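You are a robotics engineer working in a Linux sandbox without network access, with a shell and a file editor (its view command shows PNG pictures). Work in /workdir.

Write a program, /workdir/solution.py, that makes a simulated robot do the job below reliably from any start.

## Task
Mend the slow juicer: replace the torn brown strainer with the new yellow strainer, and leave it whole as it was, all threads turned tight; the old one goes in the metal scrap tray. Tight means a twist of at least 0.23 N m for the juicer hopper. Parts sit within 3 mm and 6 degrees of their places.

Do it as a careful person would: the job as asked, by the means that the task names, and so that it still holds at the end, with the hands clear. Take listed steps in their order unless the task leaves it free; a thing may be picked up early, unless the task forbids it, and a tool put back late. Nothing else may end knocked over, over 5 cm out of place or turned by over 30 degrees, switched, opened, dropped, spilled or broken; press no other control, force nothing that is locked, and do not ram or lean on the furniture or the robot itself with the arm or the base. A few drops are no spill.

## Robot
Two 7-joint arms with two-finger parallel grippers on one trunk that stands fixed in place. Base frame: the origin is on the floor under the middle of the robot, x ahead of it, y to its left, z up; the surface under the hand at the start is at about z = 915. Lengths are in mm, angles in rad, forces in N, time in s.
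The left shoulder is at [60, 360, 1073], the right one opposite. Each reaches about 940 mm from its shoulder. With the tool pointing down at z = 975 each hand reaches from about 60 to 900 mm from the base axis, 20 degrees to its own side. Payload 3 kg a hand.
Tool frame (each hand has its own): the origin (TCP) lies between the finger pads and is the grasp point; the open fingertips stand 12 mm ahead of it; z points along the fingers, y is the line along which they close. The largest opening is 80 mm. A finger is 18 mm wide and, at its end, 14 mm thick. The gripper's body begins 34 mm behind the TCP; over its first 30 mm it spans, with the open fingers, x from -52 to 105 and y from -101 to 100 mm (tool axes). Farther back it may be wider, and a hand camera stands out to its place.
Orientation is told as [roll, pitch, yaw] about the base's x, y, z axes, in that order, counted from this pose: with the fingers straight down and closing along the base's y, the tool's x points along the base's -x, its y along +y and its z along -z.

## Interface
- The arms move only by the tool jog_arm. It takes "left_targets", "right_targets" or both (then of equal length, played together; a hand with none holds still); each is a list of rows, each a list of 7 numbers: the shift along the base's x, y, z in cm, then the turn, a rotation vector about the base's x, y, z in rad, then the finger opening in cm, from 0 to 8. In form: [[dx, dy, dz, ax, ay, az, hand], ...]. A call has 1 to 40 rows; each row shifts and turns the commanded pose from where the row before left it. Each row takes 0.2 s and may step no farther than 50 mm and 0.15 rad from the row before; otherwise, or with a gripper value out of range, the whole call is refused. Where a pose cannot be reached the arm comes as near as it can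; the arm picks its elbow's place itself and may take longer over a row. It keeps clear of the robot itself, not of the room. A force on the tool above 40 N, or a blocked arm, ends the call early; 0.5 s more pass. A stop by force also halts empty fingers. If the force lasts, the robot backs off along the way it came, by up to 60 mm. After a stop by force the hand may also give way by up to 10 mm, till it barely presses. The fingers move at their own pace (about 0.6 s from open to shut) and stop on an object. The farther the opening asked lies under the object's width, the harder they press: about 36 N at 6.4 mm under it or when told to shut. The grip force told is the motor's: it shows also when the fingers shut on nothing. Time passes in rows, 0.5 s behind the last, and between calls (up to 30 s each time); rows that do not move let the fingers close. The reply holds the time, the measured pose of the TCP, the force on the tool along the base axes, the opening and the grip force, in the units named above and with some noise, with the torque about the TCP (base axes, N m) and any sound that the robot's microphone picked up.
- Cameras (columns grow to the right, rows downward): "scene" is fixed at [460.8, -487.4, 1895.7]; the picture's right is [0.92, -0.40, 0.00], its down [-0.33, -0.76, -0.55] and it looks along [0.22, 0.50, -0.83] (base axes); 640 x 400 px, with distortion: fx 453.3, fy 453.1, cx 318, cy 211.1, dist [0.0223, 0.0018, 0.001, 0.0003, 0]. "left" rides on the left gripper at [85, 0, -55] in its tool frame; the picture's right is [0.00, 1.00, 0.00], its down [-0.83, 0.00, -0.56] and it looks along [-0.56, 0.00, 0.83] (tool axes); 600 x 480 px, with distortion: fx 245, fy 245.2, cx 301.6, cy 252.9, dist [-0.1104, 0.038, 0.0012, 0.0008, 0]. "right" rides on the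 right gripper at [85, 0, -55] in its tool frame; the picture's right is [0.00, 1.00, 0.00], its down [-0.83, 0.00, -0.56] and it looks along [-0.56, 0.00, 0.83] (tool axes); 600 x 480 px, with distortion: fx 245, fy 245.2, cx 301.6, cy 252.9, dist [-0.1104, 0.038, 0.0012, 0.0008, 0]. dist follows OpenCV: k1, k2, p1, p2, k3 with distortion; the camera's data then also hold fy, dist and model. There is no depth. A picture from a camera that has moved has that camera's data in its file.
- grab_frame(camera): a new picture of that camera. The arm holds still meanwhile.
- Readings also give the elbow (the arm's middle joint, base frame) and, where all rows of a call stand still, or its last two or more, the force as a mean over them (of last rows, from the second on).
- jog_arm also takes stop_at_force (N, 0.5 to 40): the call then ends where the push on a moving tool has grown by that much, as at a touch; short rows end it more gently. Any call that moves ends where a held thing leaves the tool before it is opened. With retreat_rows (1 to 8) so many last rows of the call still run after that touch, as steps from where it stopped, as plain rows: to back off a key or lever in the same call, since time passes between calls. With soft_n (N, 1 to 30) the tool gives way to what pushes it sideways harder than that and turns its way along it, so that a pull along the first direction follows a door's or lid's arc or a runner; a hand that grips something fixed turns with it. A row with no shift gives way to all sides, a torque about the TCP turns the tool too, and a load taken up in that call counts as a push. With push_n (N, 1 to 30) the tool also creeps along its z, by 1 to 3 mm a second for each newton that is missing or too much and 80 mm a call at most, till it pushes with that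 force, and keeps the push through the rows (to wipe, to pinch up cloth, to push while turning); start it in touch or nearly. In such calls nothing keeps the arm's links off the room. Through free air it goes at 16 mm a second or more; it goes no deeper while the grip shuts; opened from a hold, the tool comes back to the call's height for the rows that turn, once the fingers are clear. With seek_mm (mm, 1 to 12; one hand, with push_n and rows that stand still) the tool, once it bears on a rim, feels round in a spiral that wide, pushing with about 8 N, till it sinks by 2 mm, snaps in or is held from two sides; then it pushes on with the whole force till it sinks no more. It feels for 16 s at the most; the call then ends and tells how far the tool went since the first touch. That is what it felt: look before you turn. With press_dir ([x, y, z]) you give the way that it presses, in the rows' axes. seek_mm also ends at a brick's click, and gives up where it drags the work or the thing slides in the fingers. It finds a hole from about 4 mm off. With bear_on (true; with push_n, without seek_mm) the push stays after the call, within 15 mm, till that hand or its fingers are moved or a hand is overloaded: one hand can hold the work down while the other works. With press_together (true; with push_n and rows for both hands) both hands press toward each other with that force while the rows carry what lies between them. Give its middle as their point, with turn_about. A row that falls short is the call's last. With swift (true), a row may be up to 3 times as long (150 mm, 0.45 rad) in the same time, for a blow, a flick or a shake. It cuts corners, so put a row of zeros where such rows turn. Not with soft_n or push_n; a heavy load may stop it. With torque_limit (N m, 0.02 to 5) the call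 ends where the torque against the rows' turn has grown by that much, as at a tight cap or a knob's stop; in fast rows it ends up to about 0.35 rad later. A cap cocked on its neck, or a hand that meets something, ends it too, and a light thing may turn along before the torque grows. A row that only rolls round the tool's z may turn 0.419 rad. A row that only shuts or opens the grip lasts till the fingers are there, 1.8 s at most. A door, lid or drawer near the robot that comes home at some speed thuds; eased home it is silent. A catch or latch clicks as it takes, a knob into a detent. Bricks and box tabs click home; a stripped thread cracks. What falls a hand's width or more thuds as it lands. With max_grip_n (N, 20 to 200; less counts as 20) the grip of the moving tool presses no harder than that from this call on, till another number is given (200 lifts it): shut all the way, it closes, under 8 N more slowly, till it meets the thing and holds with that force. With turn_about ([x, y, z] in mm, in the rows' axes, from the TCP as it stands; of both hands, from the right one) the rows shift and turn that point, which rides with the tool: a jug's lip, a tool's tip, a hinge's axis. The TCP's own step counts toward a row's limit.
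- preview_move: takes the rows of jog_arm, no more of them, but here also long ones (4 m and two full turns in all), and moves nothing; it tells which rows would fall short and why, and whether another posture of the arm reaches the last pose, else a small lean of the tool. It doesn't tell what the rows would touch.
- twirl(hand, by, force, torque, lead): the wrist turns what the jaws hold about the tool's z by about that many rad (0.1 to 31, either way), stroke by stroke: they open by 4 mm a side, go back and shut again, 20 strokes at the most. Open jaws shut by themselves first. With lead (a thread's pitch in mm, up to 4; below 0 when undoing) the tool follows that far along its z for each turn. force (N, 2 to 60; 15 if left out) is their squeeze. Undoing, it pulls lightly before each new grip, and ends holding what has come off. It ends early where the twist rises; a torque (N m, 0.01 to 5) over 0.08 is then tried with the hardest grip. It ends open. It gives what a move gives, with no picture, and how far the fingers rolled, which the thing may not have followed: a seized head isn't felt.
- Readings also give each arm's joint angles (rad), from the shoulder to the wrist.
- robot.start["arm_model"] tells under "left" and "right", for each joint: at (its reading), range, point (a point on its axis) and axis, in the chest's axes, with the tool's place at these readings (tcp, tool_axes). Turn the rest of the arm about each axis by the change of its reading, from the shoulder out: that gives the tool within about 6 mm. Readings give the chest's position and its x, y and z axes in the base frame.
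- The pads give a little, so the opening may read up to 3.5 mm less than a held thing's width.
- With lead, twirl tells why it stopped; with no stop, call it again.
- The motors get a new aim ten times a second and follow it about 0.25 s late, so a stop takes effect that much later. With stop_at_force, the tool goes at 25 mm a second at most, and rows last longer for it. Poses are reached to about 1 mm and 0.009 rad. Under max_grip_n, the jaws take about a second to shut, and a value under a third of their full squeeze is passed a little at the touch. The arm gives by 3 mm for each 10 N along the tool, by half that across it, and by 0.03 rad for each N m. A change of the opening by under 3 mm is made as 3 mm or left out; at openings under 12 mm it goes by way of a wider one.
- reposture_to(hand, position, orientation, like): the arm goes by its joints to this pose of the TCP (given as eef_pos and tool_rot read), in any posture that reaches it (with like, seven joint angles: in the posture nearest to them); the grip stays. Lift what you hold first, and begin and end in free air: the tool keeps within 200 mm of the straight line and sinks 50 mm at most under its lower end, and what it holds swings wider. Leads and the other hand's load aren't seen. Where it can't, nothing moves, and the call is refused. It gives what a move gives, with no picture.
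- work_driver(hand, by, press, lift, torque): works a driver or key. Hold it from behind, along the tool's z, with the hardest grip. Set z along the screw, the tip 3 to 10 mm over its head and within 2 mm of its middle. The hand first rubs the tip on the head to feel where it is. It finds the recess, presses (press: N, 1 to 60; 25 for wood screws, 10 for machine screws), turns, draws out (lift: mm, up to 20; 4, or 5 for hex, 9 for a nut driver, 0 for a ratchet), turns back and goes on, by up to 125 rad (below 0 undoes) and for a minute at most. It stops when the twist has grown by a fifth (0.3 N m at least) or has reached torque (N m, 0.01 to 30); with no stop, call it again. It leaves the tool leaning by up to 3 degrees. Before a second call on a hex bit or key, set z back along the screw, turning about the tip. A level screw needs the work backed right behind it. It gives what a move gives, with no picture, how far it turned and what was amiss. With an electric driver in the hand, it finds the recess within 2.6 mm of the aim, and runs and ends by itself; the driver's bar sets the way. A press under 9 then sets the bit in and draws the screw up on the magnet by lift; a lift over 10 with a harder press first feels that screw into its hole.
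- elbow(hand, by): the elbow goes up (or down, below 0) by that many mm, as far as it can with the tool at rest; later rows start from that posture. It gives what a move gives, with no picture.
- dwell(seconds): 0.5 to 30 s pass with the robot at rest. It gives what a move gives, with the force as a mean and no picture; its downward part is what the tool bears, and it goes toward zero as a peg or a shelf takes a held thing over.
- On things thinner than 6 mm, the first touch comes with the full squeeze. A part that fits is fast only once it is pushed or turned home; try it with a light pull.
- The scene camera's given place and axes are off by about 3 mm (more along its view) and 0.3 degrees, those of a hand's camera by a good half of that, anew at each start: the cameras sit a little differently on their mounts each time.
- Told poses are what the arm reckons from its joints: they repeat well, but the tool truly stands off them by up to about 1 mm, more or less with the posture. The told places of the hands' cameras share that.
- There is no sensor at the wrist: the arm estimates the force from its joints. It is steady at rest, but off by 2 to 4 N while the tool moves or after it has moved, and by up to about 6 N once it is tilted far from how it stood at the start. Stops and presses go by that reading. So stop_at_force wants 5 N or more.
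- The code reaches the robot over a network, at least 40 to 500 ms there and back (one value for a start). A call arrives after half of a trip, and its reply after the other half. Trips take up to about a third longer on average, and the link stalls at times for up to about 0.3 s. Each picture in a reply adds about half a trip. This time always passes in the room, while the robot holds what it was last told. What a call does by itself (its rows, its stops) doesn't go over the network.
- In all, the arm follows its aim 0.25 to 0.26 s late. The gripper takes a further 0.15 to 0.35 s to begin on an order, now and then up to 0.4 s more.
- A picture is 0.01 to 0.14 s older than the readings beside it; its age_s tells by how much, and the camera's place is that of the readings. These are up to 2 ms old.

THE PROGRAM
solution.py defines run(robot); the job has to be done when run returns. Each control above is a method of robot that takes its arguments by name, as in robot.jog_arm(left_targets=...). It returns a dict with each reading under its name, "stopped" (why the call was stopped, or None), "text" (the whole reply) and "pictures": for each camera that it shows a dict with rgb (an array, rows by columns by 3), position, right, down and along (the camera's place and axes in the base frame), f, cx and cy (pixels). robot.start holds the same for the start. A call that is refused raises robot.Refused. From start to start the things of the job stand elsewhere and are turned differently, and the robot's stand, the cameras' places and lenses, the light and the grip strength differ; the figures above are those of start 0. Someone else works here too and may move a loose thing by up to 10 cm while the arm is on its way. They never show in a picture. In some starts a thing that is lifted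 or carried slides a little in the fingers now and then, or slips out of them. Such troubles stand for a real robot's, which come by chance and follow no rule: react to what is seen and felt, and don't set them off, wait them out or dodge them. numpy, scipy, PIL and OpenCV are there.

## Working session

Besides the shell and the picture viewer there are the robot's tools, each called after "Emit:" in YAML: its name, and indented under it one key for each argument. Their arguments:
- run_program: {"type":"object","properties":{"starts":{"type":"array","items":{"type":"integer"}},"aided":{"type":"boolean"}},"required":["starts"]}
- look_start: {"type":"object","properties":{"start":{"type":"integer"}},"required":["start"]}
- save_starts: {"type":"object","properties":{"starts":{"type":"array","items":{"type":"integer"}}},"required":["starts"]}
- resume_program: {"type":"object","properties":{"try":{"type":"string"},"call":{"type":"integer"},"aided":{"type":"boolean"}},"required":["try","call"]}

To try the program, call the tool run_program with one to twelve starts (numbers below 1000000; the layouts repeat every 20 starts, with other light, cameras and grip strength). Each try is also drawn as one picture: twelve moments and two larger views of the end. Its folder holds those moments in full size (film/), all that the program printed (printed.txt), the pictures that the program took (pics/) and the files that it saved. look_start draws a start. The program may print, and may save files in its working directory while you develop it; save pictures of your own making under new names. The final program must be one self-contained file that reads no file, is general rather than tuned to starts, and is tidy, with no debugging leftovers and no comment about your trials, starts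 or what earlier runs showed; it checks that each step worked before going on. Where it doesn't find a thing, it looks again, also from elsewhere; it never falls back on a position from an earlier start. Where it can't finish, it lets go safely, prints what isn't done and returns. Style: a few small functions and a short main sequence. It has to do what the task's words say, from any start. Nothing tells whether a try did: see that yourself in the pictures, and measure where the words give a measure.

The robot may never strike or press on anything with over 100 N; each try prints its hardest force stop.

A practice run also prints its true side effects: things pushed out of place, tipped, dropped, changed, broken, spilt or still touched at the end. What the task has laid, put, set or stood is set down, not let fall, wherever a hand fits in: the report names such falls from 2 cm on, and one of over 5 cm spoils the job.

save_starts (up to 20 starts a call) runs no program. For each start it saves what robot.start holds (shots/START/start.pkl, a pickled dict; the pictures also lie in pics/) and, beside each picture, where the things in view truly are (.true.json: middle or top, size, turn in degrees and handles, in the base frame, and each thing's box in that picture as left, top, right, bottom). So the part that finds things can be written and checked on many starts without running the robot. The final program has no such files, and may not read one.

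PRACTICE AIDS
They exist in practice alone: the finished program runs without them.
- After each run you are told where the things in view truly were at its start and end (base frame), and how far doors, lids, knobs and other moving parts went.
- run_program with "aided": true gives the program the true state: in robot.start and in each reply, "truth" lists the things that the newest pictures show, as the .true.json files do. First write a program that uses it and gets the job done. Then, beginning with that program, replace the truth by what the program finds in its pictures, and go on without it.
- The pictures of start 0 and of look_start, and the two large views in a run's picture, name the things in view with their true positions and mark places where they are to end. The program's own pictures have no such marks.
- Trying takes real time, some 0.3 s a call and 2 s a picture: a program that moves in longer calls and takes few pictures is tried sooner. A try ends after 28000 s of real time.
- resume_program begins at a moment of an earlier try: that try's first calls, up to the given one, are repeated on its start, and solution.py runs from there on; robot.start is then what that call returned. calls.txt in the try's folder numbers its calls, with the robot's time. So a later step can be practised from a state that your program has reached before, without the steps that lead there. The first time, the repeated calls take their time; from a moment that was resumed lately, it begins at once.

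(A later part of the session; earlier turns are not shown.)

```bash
    def find_again(self, arm, part):
        top, _ = self.poses[part]
        for view in self.look_over(arm, top):
            found = None
            if apart(top, self.juicer) < 120:
                found = locate(view, part.shape, self.seat(part), 30)
            found = found or locate(view, part.shape, at_height(top, COUNTER + height(part)), 180, self.others(part))
            if found:
                return found
        raise Setback(f"the {part.name} was not found")

    def find_juicer_again(self, arm):
        part = next(p for p in (HOPPER, NEW, OLD, BOWL) if p in self.poses and self.in_juicer(self.poses[p][0]))
        for view in self.look_over(arm, self.seat(part)):
            found = locate(view, part.shape, self.seat(part), 150)
            if found:
                return self.shift_juicer(found[0])
        raise Setback("the juicer was not found")

    def approach(self, arm, part, destination):
        """Hover over a part, following it until a close look confirms its pose; returns the tool's rotation."""
        for _ in range(6):
            top, axis = self.poses[part]
            hover = top + 44 * axis - 15 * arm.outward(top)
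            spin = 0.0
            if not self.in_juicer(top) and apart(top, self.juicer) < 280:  # the hand's short side to the juicer
                spin = np.clip(heading(self.juicer - top) - heading(arm.outward(top)), -2.2, 1.9)
                hover = top + 44 * axis + 15 * unit((top - self.juicer) * LEVEL)
            carrying = [at_height(p, self.floor(p, part)) for p in (top, destination)]
            rotation = tipped_to(axis) @ arm.facing(hover, spin, carrying)
            self.travel(arm, hover, rotation)
            close = locate(arm.look(), part.shape, top, 30)
            self.poses[part] = new_top, new_axis = close or self.find_again(arm, part)
            if close and np.linalg.norm(new_top - top) < 5 and np.linalg.norm(new_axis - axis) < 0.06:
                return tipped_to(new_axis) @ tipped_to(axis).T @ rotation
        raise Setback(f"the {part.name} could not be pinned down")

    def pick(self, arm, part, destination):
        arm.fingers(part.loose)
        rotation = self.approach(arm, part, destination)
        top, axis = self.poses[part]
        arm.settle(top + 22 * axis, rotation)
        arm.move(top + part.grip * axis, step=4, touch=10)
        if np.linalg.norm(top + part.grip * axis - arm.position) > 3:
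            raise Setback(f"the fingers met something on their way to the {part.name}")
        arm.fingers(part.firm)
        if abs(arm.width - part.width) > 3:
            raise Setback(f"the fingers missed the {part.name}")
        del self.poses[part]
        arm.load, arm.load_axis = part, axis @ arm.rotation
        arm.load_top = (top - arm.position) @ arm.rotation * [1, 0, 1]  # the fingers have centred it
        if part is HOPPER and self.in_juicer(top):
            arm.move(arm.position + 2.6 * UP, turn(1.8 * UP) @ arm.rotation)
        if arm.move(arm.position + (part.entry + 5 if self.in_juicer(top) else 15) * UP, step=5, touch=15):
            self.poses[part] = arm.release()
            raise Setback(f"the {part.name} did not come free")

    def free_place(self, arm, part):
        """A bare place for a part: roomy, in easy reach, and well to the side of the juicer."""
        places, room = self.counter[arm]
        room = room - radius(part)
        for middle, least in self.others(part):
            room = np.minimum(room, apart(places, middle) - least - 20)
        away, reach = apart(places, self.juicer), apart(places, arm.shoulder)
        aside = abs(np.cross(unit((places - arm.shoulder) * LEVEL + 1e-6), self.juicer - arm.shoulder)[:, 2])
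        merit = (np.minimum(room, 40) - 0.5 * np.maximum(reach - 720, 0) - 0.2 * np.maximum(320 - away, 0)
                 + 0.05 * np.minimum(aside, 400) - 0.2 * np.maximum(away - 520, 0))
        merit[(room < 8) | (reach > 800) | (reach < 350) | (away < 210)] = -np.inf
        if merit.max() == -np.inf:
            raise Setback(f"there is no room for the {part.name}")
        return places[merit.argmax()]

    def set_down(self, arm, ground):
        """Lower the load until it stands on the ground at this point, and let go."""
        part = arm.load
        top = ground + height(part) * UP
        self.travel(arm, *arm.holding_at(top + 28 * UP))
        if not arm.move(arm.position - 40 * UP, step=3, touch=7):
            raise Setback(f"the {part.name} met no ground")
        self.poses[part] = at_height(arm.release()[0], top[2]), UP
        arm.move(arm.position + 45 * UP)

    def park(self, arm):
        self.set_down(arm, self.free_place(arm, arm.load))

    def scrap(self, arm):
        for _ in range(5):
            self.travel(arm, *arm.holding_at(at_height(self.tray, COUNTER + 200)))
            view = arm.look()
            arm.measure_load(view)
            expected, self.tray = self.tray, locate_tray(view, self.tray, 150, 0.42)
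            if self.tray is None:
                self.tray = expected
                raise Setback("the scrap tray was not seen under the hand")
            if apart(self.tray, expected) < 12:
                break
        self.set_down(arm, at_height(self.tray, TRAY_FLOOR))
        for view in self.look_over(arm, self.poses[OLD][0]):
            strainer, tray = locate(view, BASKET, self.poses[OLD][0], 60), locate_tray(view, self.tray, 60, 0.35)
            if strainer and tray is not None:
                self.poses[OLD], self.tray = strainer, tray
                if apart(strainer[0], tray) < 30 and strainer[1][2] > 0.98:
                    return
                break
        raise Setback("the torn strainer does not stand in the tray")

    def insert(self, arm):
        """Lower the load into its seat in the juicer; where it catches, lift it and aim anew."""
        part = arm.load
        spin = 1.6 if part is HOPPER else 0.0
        over = self.floor(self.juicer, part) - part.grip
        self.travel(arm, *arm.holding_at(at_height(self.juicer, over)))
        for nudge in ([0, 0], [0, 0], [1.3, 0], [-1.3, 0], [0, 1.3], [0, -1.3]):
            arm.move(*arm.holding_at(at_height(self.juicer, over), spin))
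            view = arm.look()
            arm.measure_load(view)
            neck = part is PUSHER and best_fit(view, FUNNEL, [(self.seat(HOPPER), UP)], (3, 0.5, 0.003))
            seat = at_height(neck[0] if neck else self.juicer, part.seat) + [*nudge, 0]
            if over - seat[2] > part.entry + 25 and arm.move(*arm.holding_at(seat + (part.entry + 14) * UP, spin), 5, touch=7):
                continue
            arm.settle(*arm.holding_at(seat + (part.entry + 8) * UP, spin), arm.load_top - height(part) * arm.load_axis)
            touched = arm.move(arm.position - (part.entry + 15) * UP, step=3, touch=7)
            if touched and (arm.position + arm.rotation @ arm.load_top)[2] < part.seat + part.entry / 2 + 1:
                return
            arm.move(at_height(arm.position, arm.holding_at(at_height(seat, over))[0][2]), step=10)
        raise Setback(f"the {part.name} does not go into its seat")

    def tighten(self, arm):
        """Screw the hopper down until its twist has grown; returns whether it did."""
        slack = arm.steady_twist()
        arm.move(arm.position - 2.2 * UP, turn(-1.4 * UP) @ arm.rotation)
        for _ in range(12):
            tight = arm.steady_twist() - slack > TIGHT
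            arm.move(arm.position, turn(-0.07 * UP) @ arm.rotation)
            if tight:
                return True
        return False

    def install(self, arm):
        part = arm.load
        self.insert(arm)
        fast = part is not HOPPER or self.tighten(arm)
        arm.release()
        self.poses[part] = self.seat(part), UP
        arm.move(self.seat(part) + 44 * UP)
        arm.move(arm.position - 15 * arm.outward(self.juicer), arm.facing(arm.position))
        found = locate(arm.look(), part.shape, self.seat(part), 30)
        if not found or np.linalg.norm(found[0] - self.seat(part)) > 4 or found[1][2] < np.cos(0.07) or not fast:
            raise Setback(f"the {part.name} is not {'seated' if fast else 'tight'}")

    def transfer(self, arm, part, deliver):
        """Pick a part up and deliver it; after a setback, free the hand, look again and start anew."""
        for attempts_left in reversed(range(5)):
            try:
                self.pick(arm, part, self.juicer if deliver == self.install else self.poses[part][0])
                return deliver(arm)
            except Setback:
                if not attempts_left:
                    raise
                self.recover(arm, part)

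    def recover(self, arm, part):
        if arm.load:
            self.park(arm)
            self.find_juicer_again(arm)
            return
        arm.fingers(part.loose)
        lost = part not in self.poses
        if lost:
            top = self.seat(part) if self.in_juicer(arm.position) else at_height(arm.position, COUNTER + height(part))
            self.poses[part] = top, UP
        arm.move(at_height(arm.position, max(arm.position[2], self.poses[part][0][2] + 44)))
        if lost:
            self.poses[part] = self.find_again(arm, part)

    def discard_old(self):
        """The arm on the tray's side takes the torn strainer out."""
        self.withdraw(self.left)
        self.calibrate(self.right, BASKET, self.seat(OLD), 48)
        self.transfer(self.right, OLD, self.scrap)
        self.withdraw(self.right)

    def finish(self):
        """Put down whatever is still held and take the hands away."""
        for arm in (self.left, self.right):
            try:
                if arm.load:
                    self.park(arm)
                self.withdraw(arm)
            except Setback as setback:
                print(f"The {arm.side} hand is not clear: {setback}.")


def run(robot):
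    job = Job(robot)
    steps = [("find the juicer, the new strainer and the tray", job.survey)]
    steps += [(f"take the {part.name} off", partial(job.transfer, job.left, part, job.park))
              for part in (PUSHER, HOPPER, AUGER)]
    steps += [("put the torn strainer in the tray", job.discard_old)]
    steps += [(f"fit the {part.name}", partial(job.transfer, job.left, part, job.install))
              for part in (NEW, AUGER, HOPPER, PUSHER)]
    try:
        while steps:
            steps[0][1]()
            steps.pop(0)
    except (Setback, robot.Refused) as reason:
        print(f"Stopped because {reason}. Not done: {'; '.join(name for name, _ in steps)}.")
    job.finish()
E
cat > dbg_tail.py <<'E'


# ======== practice logging (not part of the final program)
import pickle, time as _time, builtins, traceback
_OUT=open('out.txt','w'); _PICS=[]; _TR={}; _N=[0]
def _log(*a): builtins.print(*a,file=_OUT,flush=True)
class _Spy:
    def __init__(s,r): s._r=r; s.start=r.start; s.Refused=r.Refused
    def __getattr__(s,n):
        def f(**kw):
            r=getattr(s._r,n)(**kw); _N[0]+=1
            for t in r.get('truth') or []: _TR[t['name']]=t
            if n!='grab_frame':
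                a='right' if 'right_targets' in kw else 'left'
                k=len(kw.get(a+'_targets',[]))
                ex=[l for l in r['text'].split('\n') if not l.startswith(('time','left','right','chest','stopped','stops so'))]
                _log(f"  {_N[0]} {a[0]}{k} t={r['time']} p={r[a+'_eef_pos']} r={r[a+'_tool_rot']} F={r[a+'_wrist_force']} Tz={r[a+'_ft_torque'][2]} w={r[a+'_width']}",('STOP '+r['stopped'][8:130]) if r['stopped'] else '',ex or '')
            else: s.truth=r.get('truth')
            return r
        return f
_look=Arm.look
def _l(self):
    v=_look(self); pic=dict(v.picture); pic['png']=cv2.imencode('.png',pic.pop('rgb'))[1]
    _PICS.append(dict(name=str(len(_PICS)),pic=pic,truth=self.robot.truth or [],p=self.position,R=self.rotation,width=self.width,err=self.camera_error,call=_N[0])); _log('  PIC',len(_PICS)-1); return v
Arm.look=_l
_names={id(v):k for k,v in list(globals().items()) if isinstance(v,Shape)}
_TN={'PLUG':[('juicer pusher',40)],'FUNNEL':[('juicer hopper',42.5)],'WHOLE_LID':[('juicer hopper',42.5)],'SCREW':[('juicer auger',36)],'BASKET':[('new yellow strainer',36),('torn brown strainer',36)]}
_bf=best_fit
def best_fit(view,shape,guesses,slack):
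    p=_bf(view,shape,guesses,slack); n=_names.get(id(shape),'BASKET')
    q=p or _bf(view,shape._replace(least=-9),guesses,slack) if guesses else None
    if q:
        sc=fit(view,shape,*q,slack,())[0]
        er=[q[0]-h*q[1]-_TR[k]['centre'] for k,h in _TN.get(n,[]) if k in _TR]
        _log('  FIT' if p else '  NOFIT',n,'%.2f'%sc,q[0].round(1),np.degrees(q[1][:2]).round(1),'err '+str(min(er,key=np.linalg.norm).round(1)) if er else '')
    else: _log('  NOFIT',n,'no guesses')
    return p
_lt=locate_tray
def locate_tray(view,centre,half,least):
    sc,m,_=search(view,tray_outline,at_height(centre,TRAY_RIM),half,np.radians(range(0,90,6)))[0]; _log('  TRAY %.2f'%sc,m.round()); return m if sc>least else None
def _wrap(cls,n):
    g=getattr(cls,n)
    def f(self,*a,**k):
        _log('>',n,*[x.name if isinstance(x,Part) else x.side if isinstance(x,Arm) else x.round(1) for x in a if isinstance(x,(Part,Arm,np.ndarray))])
        try: r=g(self,*a,**k)
        except Setback as e:
            if not getattr(e,'told',0): e.told=1; _log('SETBACK',n,e); builtins.print('setback:',e)
            raise
        if n=='calibrate': _log('  CAL',a[0].camera_error.round(1),self.juicer.round(1))
        if n=='steady_twist': _log('  TWIST %.2f'%r,_TR.get('slow juicer',{}).get('yaw'))
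        return r
    setattr(cls,n,f)
for _n in [n for n in vars(Job) if n in ('survey','calibrate','find_again','find_juicer_again','pick','set_down','scrap','insert','tighten','install','recover','finish','stand_up')]: _wrap(Job,_n)
_wrap(Arm,'steady_twist')
_run=run
def run(robot):
    try: _run(_Spy(robot))
    except Exception: _log(traceback.format_exc()); builtins.print(traceback.format_exc()[-900:])
    finally: pickle.dump(_PICS,open('log.pkl','wb')); _log('END')
E
cat > t9.py <<'E'
import pickle,numpy as np,cv2,time
from main import *
from t4 import truth
from vis import save
ims=[]
class R: pass
for s in range(20):
    st=pickle.load(open(f'shots/{s}/start.pkl','rb')); T=truth(s); r=R(); r.start=st
    job=Job(r); v=View(st['pictures']['left'],80,0); c=np.array([600,300,0.]); t0=time.time()
    job.counter[job.left]=free_counter(v,c)
    sp=locate(v,BASKET._replace(least=0.65),at_height(c,993),330); job.juicer,_=locate(v,WHOLE_LID,at_height(c,1195),330)
    vr=View(st['pictures']['right'],80,0); tr=locate_tray(vr,np.array([600,-300,0.]),330,0.72)
    job.poses={p:(job.seat(p),UP) for p in (BOWL,OLD,AUGER,HOPPER,PUSHER)}; job.poses[NEW]=sp
    pl,room=job.counter[job.left]; im=sample(v.picture['rgb'],v.project(pl).reshape(240,240,2)).copy(); im[room.reshape(240,240)==0]//=2
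    im=cv2.resize(im,None,fx=2,fy=2); o=[]
    for p in (PUSHER,HOPPER,AUGER):
        q=job.free_place(job.left,p); job.poses[p]=(q+height(p)*UP,UP); o.append(q[:2].astype(int).tolist())
        cv2.circle(im,(int((q[1]-300+480)/2),int((q[0]-600+480)/2)),int(radius(p)/2),(0,255,0),1)
    ims.append(im[440:120:-1,479:100:-1])
    print(s,apart(job.juicer,T['juicer hopper']['centre']).round(1),apart(sp[0],T['new yellow strainer']['centre']).round(1),tr is not None and apart(tr,T['scrap tray']['top']).round(1),o,'%.1f'%(time.time()-t0))
save(ims,5)
E
python3 t9.py
```

```text
0 5.1 5.4 3.5 [[754, 522], [754, 370], [478, 474]] 13.1
1 2.2 11.5 2.5 [[702, 562], [770, 426], [774, 274]] 14.9
2 1.2 9.1 4.7 [[726, 566], [778, 414], [774, 262]] 15.1
3 1.9 2.8 5.7 [[714, 582], [774, 442], [774, 290]] 16.4
4 3.7 2.8 1.6 [[714, 582], [774, 442], [774, 290]] 16.3
5 2.4 6.3 4.5 [[758, 534], [802, 382], [494, 522]] 16.5
6 2.1 1.7 2.5 [[762, 518], [774, 366], [490, 442]] 16.6
7 1.9 4.3 2.9 [[746, 474], [798, 190], [498, 430]] 16.2
8 1.7 3.2 2.9 [[758, 494], [834, 306], [498, 434]] 16.4
9 2.2 13.0 8.6 [[746, 478], [814, 342], [494, 434]] 16.3
10 3.2 3.8 5.1 [[754, 498], [810, 238], [798, 402]] 16.1
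11 3.4 3.4 0.7 [[762, 514], [778, 362], [762, 214]] 15.5
12 2.3 9.3 4.7 [[742, 474], [782, 326], [486, 450]] 13.8
13 1.2 9.8 4.5 [[762, 514], [818, 302], [758, 422]] 15.0
14 3.3 2.9 3.8 [[762, 514], [830, 378], [770, 242]] 14.8
15 1.5 2.8 3.5 [[762, 502], [810, 358], [706, 438]] 15.1
16 3.7 9.0 5.7 [[762, 510], [834, 346], [702, 462]] 14.0
17 3.7 2.7 2.9 [[758, 506], [802, 362], [486, 454]] 13.7
18 2.4 1.0 2.5 [[734, 566], [770, 418], [450, 478]] 13.7
19 2.6 5.2 4.3 [[742, 466], [790, 286], [718, 390]] 14.5
```

View /workdir/pics/m.png

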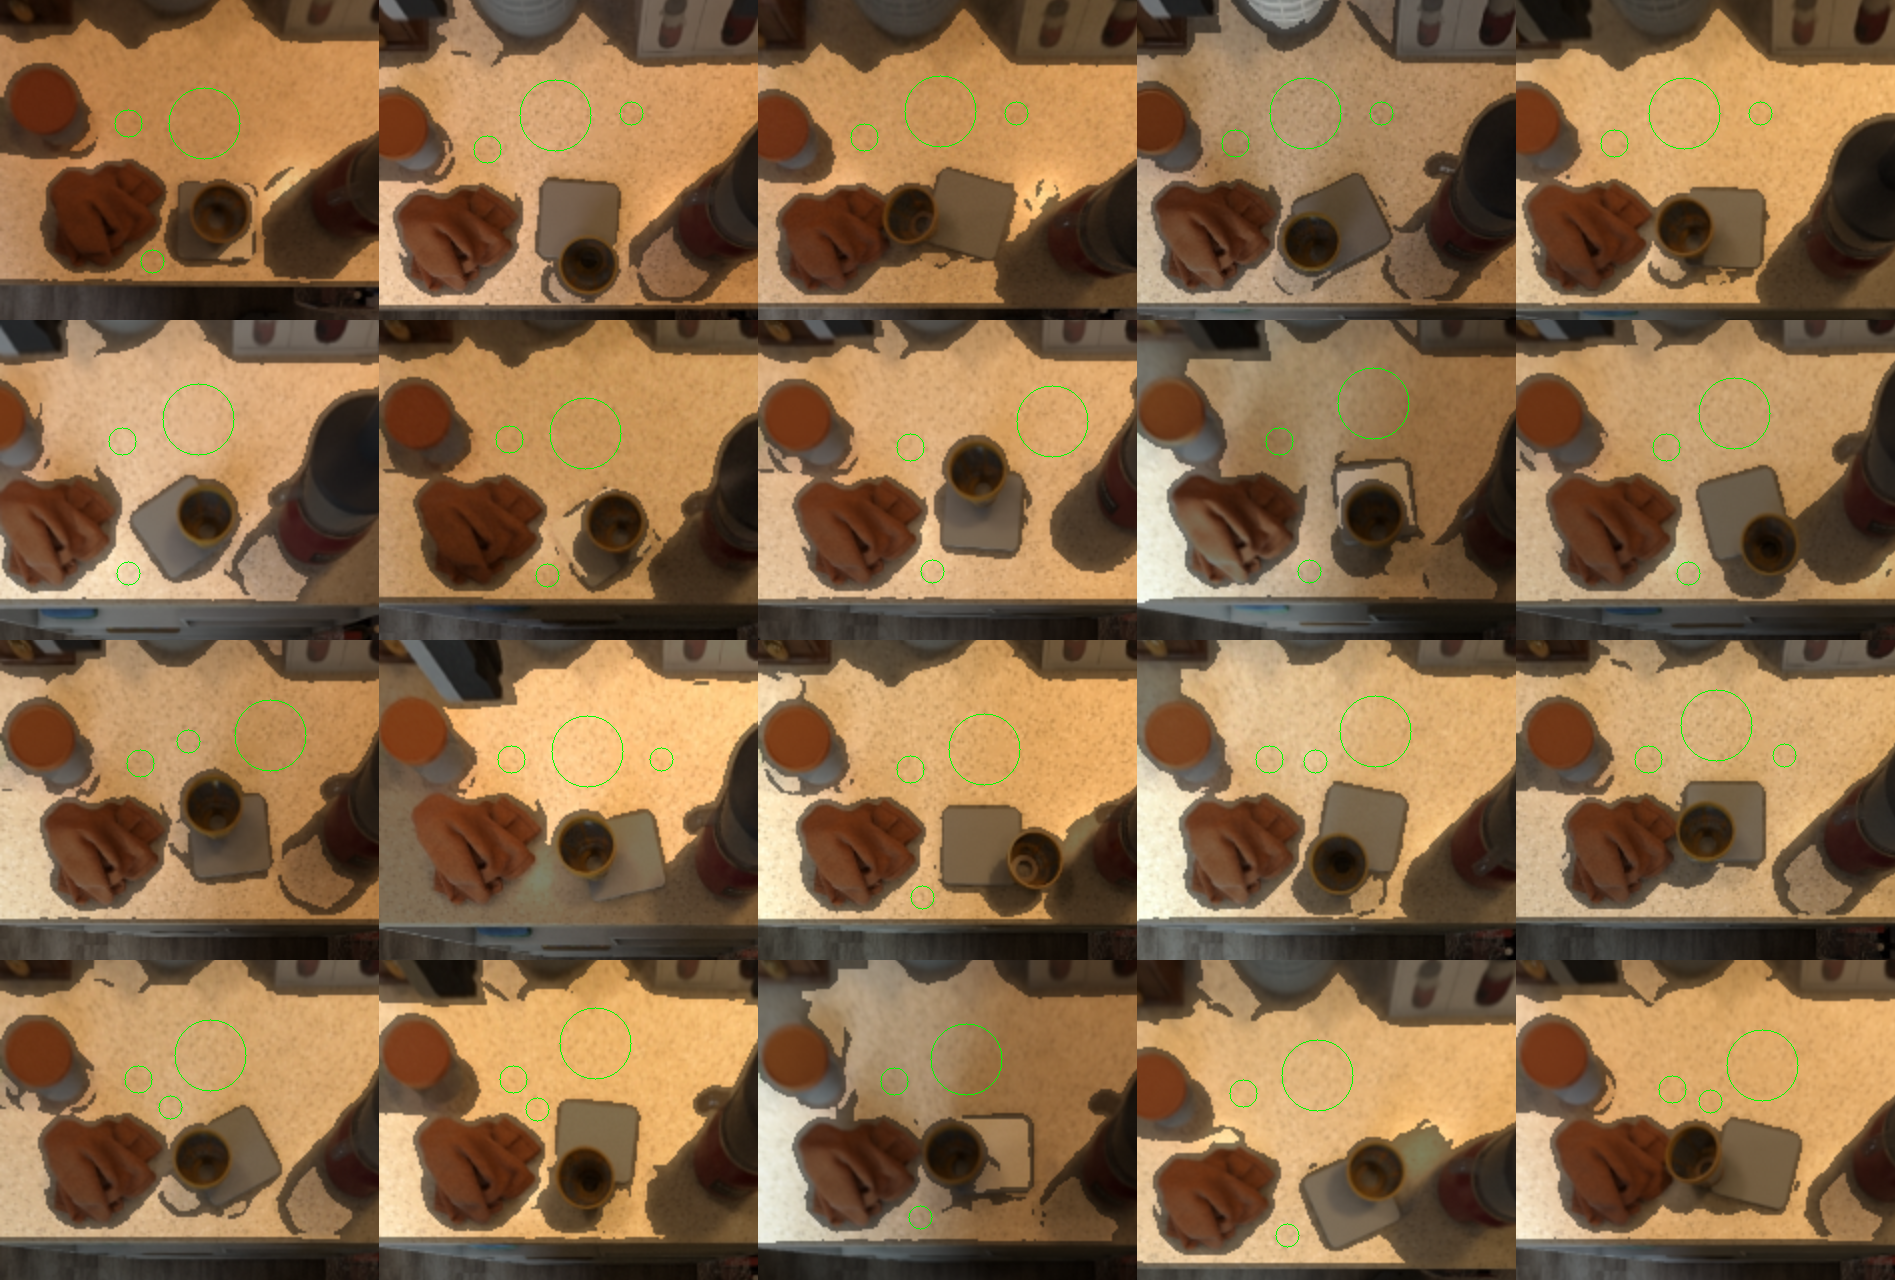

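```bash
cd /workdir; ls; wc -l main.py; sed -n 1,330p main.py
```

```text
L.py
aided.py
ba.pkl
ba.py
core.py
dbg_tail.py
geo.py
held.py
lib.py
main.py
maps.py
mont.py
ov.py
pics
runs
shots
solution.py
start0
summ.py
t1.py
t2.py
t3.py
t4.py
t5.py
t6.py
t7.py
t8.py
t9.py
vis.py
677 main.py
"""Mend the slow juicer: take it apart, swap the torn strainer for the new one, rebuild it.

Lengths are in mm, in the base frame. A thing's pose is the middle of its top and its axis.
Things are found by fitting their outlines to the edges in the hand cameras' pictures.
"""
from collections import namedtuple
from functools import partial

import cv2
import numpy as np
from scipy.spatial.transform import Rotation

UP = np.array([0.0, 0.0, 1.0])
LEVEL = np.array([1.0, 1.0, 0.0])
FINGERS_DOWN = np.diag([-1.0, 1.0, -1.0])
COUNTER = 915.0
TRAY_FLOOR, TRAY_RIM = COUNTER + 4, COUNTER + 28
TIGHT = 0.35  # N m, with a margin over the 0.23 that the hopper needs

# profile: (radius, height from the top), foot first; rings: further circles on it;
# shade: a circle on it and the range of its brightness beside the counter's;
# least: the edge match that counts as seen; slack: its freedom in height and tilt;
# round_from: the height from which it is truly round.
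Shape = namedtuple("Shape", "profile rings shade least slack round_from", defaults=(-np.inf,))
PLUG = Shape(((20.5, -80), (22.7, -78), (22.7, -25.5), (28.4, -25.4), (28, -20.5), (13, -20), (13, -2), (11.8, -0.4)),
             (), (8, 0, 0.6, 9), 0.36, (2, 0.003))
FUNNEL = Shape(((73.5, -85), (73.5, -71.5), (27, -53), (27, 0)), ((24.5, 0),), (50, -62, 0, 0.65), 0.45, (4, 0.1))
SCREW = Shape(((20, -72), (25.5, -34), (9, -19), (8.7, -0.8)), (), (5, 0, 0, 0.65), 0.3, (0.3, 0.003), -20)
BASKET = Shape(((30, -72), (30, -64), (47, -10.1), (50, -10), (50, 0)), ((46, 0),), (30, 0, 0, 0.7), 0.5, (5, 0.15))
EMPTY_BOWL = Shape(((69, -84), (16.5, -70), (15.5, -64)), ((69, 0),), (40, -76, 0.5, 9), 0.4, (0.3, 0.003))
WHOLE_LID = FUNNEL._replace(profile=FUNNEL.profile + ((28.4, 0.1), (28, 4.5), (13, 5), (13, 23), (11.8, 24.6)),
                            rings=(), least=0.42, slack=(4, 0.003))

# seat: the height of its top in the juicer; entry: how far above that it first meets the juicer;
# grip: the TCP's height from its top; loose, firm: finger openings (cm); width: the reading when held.
# The strainers are held from inside, by spreading the fingers against the rim.
Part = namedtuple("Part", "name shape seat entry grip loose firm width", defaults=(0,) * 5)
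BOWL = Part("bowl", EMPTY_BOWL, COUNTER + 205)
OLD = Part("torn strainer", BASKET, COUNTER + 203, 10, 1, 4.5, 7, 63.3)
NEW = OLD._replace(name="new strainer")
AUGER = Part("auger", SCREW, COUNTER + 213, 24, -6, 4.5, 0, 17.2)
HOPPER = Part("hopper", FUNNEL, COUNTER + 280, 10, -17, 8, 0, 54)
PUSHER = Part("pusher", PLUG, COUNTER + 305, 55, -4.5, 5, 0, 24.3)


class Setback(Exception):
    """A step went wrong; it may be tried again."""


# ---------------------------------------------------------------- geometry

def unit(vector):
    return vector / np.linalg.norm(vector, axis=-1, keepdims=True)


def apart(a, b):
    return np.linalg.norm(np.subtract(a, b)[..., :2], axis=-1)


def at_height(point, z):
    return point * LEVEL + z * UP


def heading(vector):
    return np.arctan2(vector[..., 1], vector[..., 0])


def turn(vector):
    return Rotation.from_rotvec(vector).as_matrix()


def tipped_to(axis):
    """The least turn that takes the vertical to this axis."""
    return turn(np.cross(UP, axis) / np.sinc(np.arccos(np.clip(axis[2], -1, 1)) / np.pi))


def grid(half, step):
    line = np.arange(-half + step / 2, half, step)
    return np.stack(np.meshgrid(line, line, [0.0], indexing="ij"), -1).reshape(-1, 3)


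def height(part):
    return -part.shape.profile[0][1]


def radius(part):
    return max(r for r, _ in part.shape.profile + part.shape.rings)


# ---------------------------------------------------------------- seeing

def sample(image, uv):
    uv = uv.astype(np.float32)
    return cv2.remap(image, uv[..., 0], uv[..., 1], cv2.INTER_LINEAR)


class View:
    """A hand camera's picture with its colours, its edge directions and its lens."""

    def __init__(self, picture, opening, correction):
        self.picture, self.opening = picture, opening
        self.eye = np.array(picture["position"], float) + correction
        self.axes = np.array([picture[k] for k in ("right", "down", "along")], float)
        lab = cv2.cvtColor(picture["rgb"].astype(np.float32) / 255, cv2.COLOR_RGB2Lab) * np.float32([1, 1.5, 1.5])
        self.lab = cv2.GaussianBlur(lab, (0, 0), 0.7)
        clear = self.shows(np.dstack(np.indices(lab.shape[:2])[::-1]))
        self.brightness = np.percentile(lab[clear, 0], 75)
        gy, gx = np.gradient(cv2.GaussianBlur(lab, (0, 0), 1.2), axis=(0, 1))
        xx, yy, xy = (gx * gx).sum(2), (gy * gy).sum(2), (gx * gy).sum(2)
        doubled = np.dstack([xx - yy, 2 * xy]) * (clear / (xx + yy + 1))[..., None]
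        self.directions = cv2.GaussianBlur(doubled.astype(np.float32), (0, 0), 1.2)

    def project(self, points):
        lens = self.picture
        rays = (points - self.eye) @ self.axes.T
        x, y = (np.clip(rays[..., k] / np.maximum(rays[..., 2], 1), -3, 3) for k in (0, 1))
        k1, k2, p1, p2, k3 = lens["dist"]
        r2 = x * x + y * y
        gain = 1 + r2 * (k1 + r2 * (k2 + r2 * k3))
        u = x * gain + 2 * p1 * x * y + p2 * (r2 + 2 * x * x)
        v = y * gain + 2 * p2 * x * y + p1 * (r2 + 2 * y * y)
        return np.stack([lens["f"] * u + lens["cx"], lens["fy"] * v + lens["cy"]], -1)

    def shows(self, uv):
        """Which of these pixels lie in the picture and are not covered by the hand."""
        u, v = uv[..., 0], uv[..., 1]
        below = v - self.picture["cy"]
        between_fingers = (abs(u - self.picture["cx"]) < 1.1 * self.opening) & (below < 165)
        return (u > 4) & (u < self.lab.shape[1] - 4) & (v > 4) & ((below < 61) | between_fingers)

    def normals(self, points, tangents):
        return unit(self.project(points + 0.1 * tangents) - self.project(points) + 1e-9)[:, ::-1] * [1, -1]

    def match(self, points, tangents, shifts):
        """How well the picture's edges run along this outline (-1 to 1), for each shift of it."""
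        a, b = self.normals(points, tangents).T
        seen = sample(self.directions, self.project(points + shifts[:, None]))
        return (seen * np.c_[a * a - b * b, 2 * a * b]).sum(2).mean(1)

    def nearest_edges(self, uv, normals, span):
        """How far along each normal the next edge lies (px), and whether there is one."""
        steps = np.arange(-span - 1, span + 1.1, 0.5)
        lines = uv[:, None] + steps[:, None] * normals[:, None]
        aside = 1.5 * normals[:, None, ::-1] * [1, -1]
        colour = sum(sample(self.lab, lines + k * aside) for k in (-1, 0, 1)) / 3
        slope = np.linalg.norm(colour[:, 2:] - colour[:, :-2], axis=2)
        before, here, after, steps = slope[:, :-2], slope[:, 1:-1], slope[:, 2:], steps[2:-2]
        peaks = here * ((here >= before) & (here >= after))
        best = np.arange(len(uv)), np.argmax(peaks * np.exp(-(steps / span) ** 2), 1)
        fraction = 0.25 * (before - after)[best] / np.minimum((before - 2 * here + after)[best], -1e-6)
        return steps[best[1]] + fraction, peaks[best] > 1.2

    def shade_fits(self, shape, top):
        r, z, low, high = shape.shade
        a = np.linspace(0, 2 * np.pi, 16, endpoint=False)
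        circle = top + np.c_[r * np.cos(a), r * np.sin(a), np.full(len(a), z)]
        return low < np.median(sample(self.lab, self.project(circle[None]))[..., 0]) / self.brightness < high


def outline(shape, top, axis, eye):
    """Points and tangents along those edges of a round thing that the eye can see."""
    frame = tipped_to(axis)
    eye = (eye - top) @ frame
    rows = [(r, a, z, 1, 0, 0) for r, z in shape.profile + shape.rings
            for a in np.linspace(0, 2 * np.pi, int(12 + 1.2 * r), endpoint=False)]
    for (r0, z0), (r1, z1) in zip(shape.profile, shape.profile[1:]):
        flare = (r1 - r0) / (z1 - z0)
        grazing = (r0 - flare * (z0 - eye[2])) / (np.hypot(eye[0], eye[1]) + 1e-6)
        if abs(grazing) < 1:
            rows += [(r0 + flare * (z - z0), heading(eye) + side * np.arccos(grazing), z, 0, flare, 1)
                     for z in np.arange(z0 + 2, z1, 3) for side in (-1, 1)]
    r, a, z, around, out, up = np.array(rows).T
    points = np.c_[r * np.cos(a), r * np.sin(a), z]
    tangents = np.c_[out * np.cos(a) - around * np.sin(a), out * np.sin(a) + around * np.cos(a), up]
    radii, heights = np.array(shape.profile).T
    levels = np.r_[np.arange(heights[0], heights[-1], 2.0), heights]
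    share = (levels - z[:, None]) / (eye[2] - z[:, None] + 1e-6)
    passing = points[:, None, :2] + share[..., None] * (eye[:2] - points[:, None, :2])
    inside = np.linalg.norm(passing, axis=2) < np.interp(levels, heights, radii) - 0.3
    seen = ~((share > 1e-3) & inside).any(1)
    return top + points[seen] @ frame.T, tangents[seen] @ frame.T


def tray_outline(middle, yaw, _eye):
    """Points and tangents along the rim and the floor of the square tray."""
    side = np.array([(half, along, z) for half, z in ((74, 0), (66, TRAY_FLOOR - TRAY_RIM))
                     for along in np.linspace(-52, 52, 10)])
    frames = [turn(UP * (yaw + k * np.pi / 2)) for k in range(4)]
    return middle + np.vstack([side @ f.T for f in frames]), np.repeat([f[:, 1] for f in frames], len(side), 0)


def search(view, edges, centre, half, variants, step=3):
    """(match, place, variant) for the best place in each tile of a level square, best first."""
    tile = min(half, 30)
    shifts, peaks = grid(tile, step), []
    for middle in centre + grid(half, 2 * tile):
        for variant in variants:
            matches = view.match(*edges(middle, variant, view.eye), shifts)
            peaks.append((matches.max(), middle + shifts[matches.argmax()], variant))
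    return sorted(peaks, key=lambda peak: -peak[0])


def fit(view, shape, top, axis, slack, spans):
    """Pull a pose onto the edges near it. slack: its freedom sideways, in height and in tilt."""
    scale = np.repeat(slack, (2, 1, 2))
    across = tipped_to(axis)[:, :2]
    change, now_top, now_axis = np.zeros(5), top, axis
    for span in spans:
        points, tangents = outline(shape, now_top, now_axis, view.eye)
        uv, normals = view.project(points), view.normals(points, tangents)
        miss, good = view.nearest_edges(uv, normals, span)
        good &= view.shows(uv) & ((points - now_top) @ now_axis > shape.round_from)
        motions = list(np.eye(3)) + [np.cross(about, points - now_top) for about in across.T]
        slopes = np.array([((view.project(points + 1e-3 * s * m) - uv) * normals).sum(1) * 1e3
                           for m, s in zip(motions, scale)]).T
        step = np.zeros(5)
        for _ in range(5):
            weights = 0.1 * good / (1 + ((miss - slopes @ step) * 3 / span) ** 2) ** 2
            step = np.linalg.solve(slopes.T * weights @ slopes + np.eye(5), slopes.T @ (weights * miss) - change)
        change += step
        now_top, now_axis = top + (change * scale)[:3], turn(across @ (change * scale)[3:]) @ axis
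    points, tangents = outline(shape, now_top, now_axis, view.eye)
    in_sight = max(view.shows(view.project(points)).mean(), 0.6)
    return view.match(points, tangents, np.zeros((1, 3)))[0] / in_sight, now_top, now_axis


def best_fit(view, shape, guesses, slack):
    """The best (top, axis) that any of the guesses leads to, or None if none is good enough."""
    fits = [fit(view, shape, top, axis, slack, spans)
            for top, axis in guesses for spans in ((3, 2, 2), (8, 6, 4, 3, 2, 2))]
    score, *pose = max(fits, key=lambda f: f[0], default=(0,))
    return tuple(pose) if score > shape.least else None


def locate(view, shape, centre, half, taken=()):
    """The pose of a thing whose top lies in a level square, but in none of the taken (middle, radius)."""
    edges = partial(outline, shape)
    tilts = [UP]
    if shape.slack[1] > 0.05:
        tilts += [turn([0.26 * np.cos(a), 0.26 * np.sin(a), 0]) @ UP for a in np.arange(8) * np.pi / 4]
    peaks = [(top, axis) for _, top, axis in search(view, edges, centre, half, tilts)
             if view.shade_fits(shape, top) and all(apart(top, middle) > r for middle, r in taken)]
    guesses = [search(view, edges, top, 3, [axis], step=1)[0][1:] for top, axis in peaks[:8]]
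    return best_fit(view, shape, guesses, (6, *shape.slack))


def locate_tray(view, centre, half, least):
    score, middle, _ = search(view, tray_outline, at_height(centre, TRAY_RIM), half, np.radians(range(0, 90, 6)))[0]
    return middle if score > least else None


def free_counter(view, centre, half=480, step=4):
    """Places on the counter, and how much bare counter lies all round each."""
    places = at_height(centre, COUNTER) + grid(half, step)
    uv = view.project(places).reshape(2 * half // step, -1, 2)
    colour = cv2.GaussianBlur(cv2.medianBlur(sample(view.lab, uv), 5), (0, 0), 1)
    slope = np.linalg.norm(np.dstack(np.gradient(colour, axis=(0, 1))), axis=2)
    bare = np.pad(view.shows(uv) & (slope < 2), 1).astype(np.uint8)
    _, labels, sizes, _ = cv2.connectedComponentsWithStats(bare, connectivity=4)
    counter = labels == 1 + np.argmax(sizes[1:, cv2.CC_STAT_AREA])
    return places, step * cv2.distanceTransform(counter.astype(np.uint8), cv2.DIST_L2, 5)[1:-1, 1:-1].ravel()


# ---------------------------------------------------------------- one arm

class Arm:
    def __init__(self, robot, side):
        self.robot, self.side = robot, side
        sign = 1 if side == "left" else -1
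        self.shoulder = np.array([60, 360 * sign, 1073.0])
        self.lookouts = [np.array([x, y * sign, COUNTER + 415]) for x, y in ((480, 300), (560, 160), (540, 480))]
        self.opening, self.camera_error = 8.0, np.zeros(3)
        self.load = self.load_top = self.load_axis = None  # what is held, and its pose in the tool's frame
        self.read(robot.start)

    def read(self, reply):
        self.position = np.array(reply[f"{self.side}_eef_pos"], float)
        self.rotation = Rotation.from_euler("xyz", reply[f"{self.side}_tool_rot"]).as_matrix() @ FINGERS_DOWN
        self.width, self.twist = reply[f"{self.side}_width"], reply[f"{self.side}_ft_torque"][2]

    def jog(self, rows, **options):
        """Play the rows; returns whether they were stopped."""
        for first in range(0, len(rows), 40):
            targets = np.array(rows[first:first + 40], float).tolist()
            reply = self.robot.jog_arm(**{f"{self.side}_targets": targets}, **options)
            self.read(reply)
            if self.load and abs(self.width - self.load.width) > 3.5:
                name, self.load = self.load.name, None
                raise Setback(f"the {name} slipped out of the fingers")
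            if reply["stopped"]:
                return True
        return False

    def move(self, goal, rotation=None, step=20, floor=None, touch=None):
        """Go straight to a pose, but not under the floor. With touch (N), returns whether it touched."""
        spin = np.zeros(3) if rotation is None else Rotation.from_matrix(rotation @ self.rotation.T).as_rotvec()
        count = 1 + int(max(np.linalg.norm(goal - self.position) / step, np.linalg.norm(spin) / 0.12))
        path = np.linspace(self.position, goal, count + 1)
        if floor:
            path[1:, 2] = np.maximum(path[1:, 2], floor(path[1:]))
        rows = [[*shift / 10, *spin / count, self.opening] for shift in np.diff(path, axis=0)]
        if touch:
            return self.jog(rows, stop_at_force=touch)
        if self.jog(rows) or np.linalg.norm(path[-1] - self.position) > 8:
            raise Setback(f"the {self.side} hand did not get where it was sent")
        return False

    def settle(self, goal, rotation, tip=np.zeros(3)):
        """Go to a pose and trim it until the tip (a point in the tool's frame) is truly over its place."""
        self.move(goal, rotation)
        for _ in range(4):
            miss = goal + rotation @ tip - self.position - self.rotation @ tip
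            if np.hypot(miss[0], miss[1]) < 0.6:
                return
            self.move(self.position + miss)

    def fingers(self, *openings):
        self.opening = openings[-1]
        rows = [[0] * 6 + [opening] for opening in openings + openings[-1:]]
        if self.jog(rows):
            self.jog(rows[-2:])

    def release(self):
        """Let go of the load where it stands; returns the pose of it."""
        part, self.load = self.load, None
        pose = self.position + self.rotation @ self.load_top, UP
        if part.firm > part.loose:  # spread fingers push down as they close, so ease them off
            self.move(self.position + 1.5 * UP)
            self.fingers(*np.linspace(part.firm, part.loose, 6)[1:])
        else:
```

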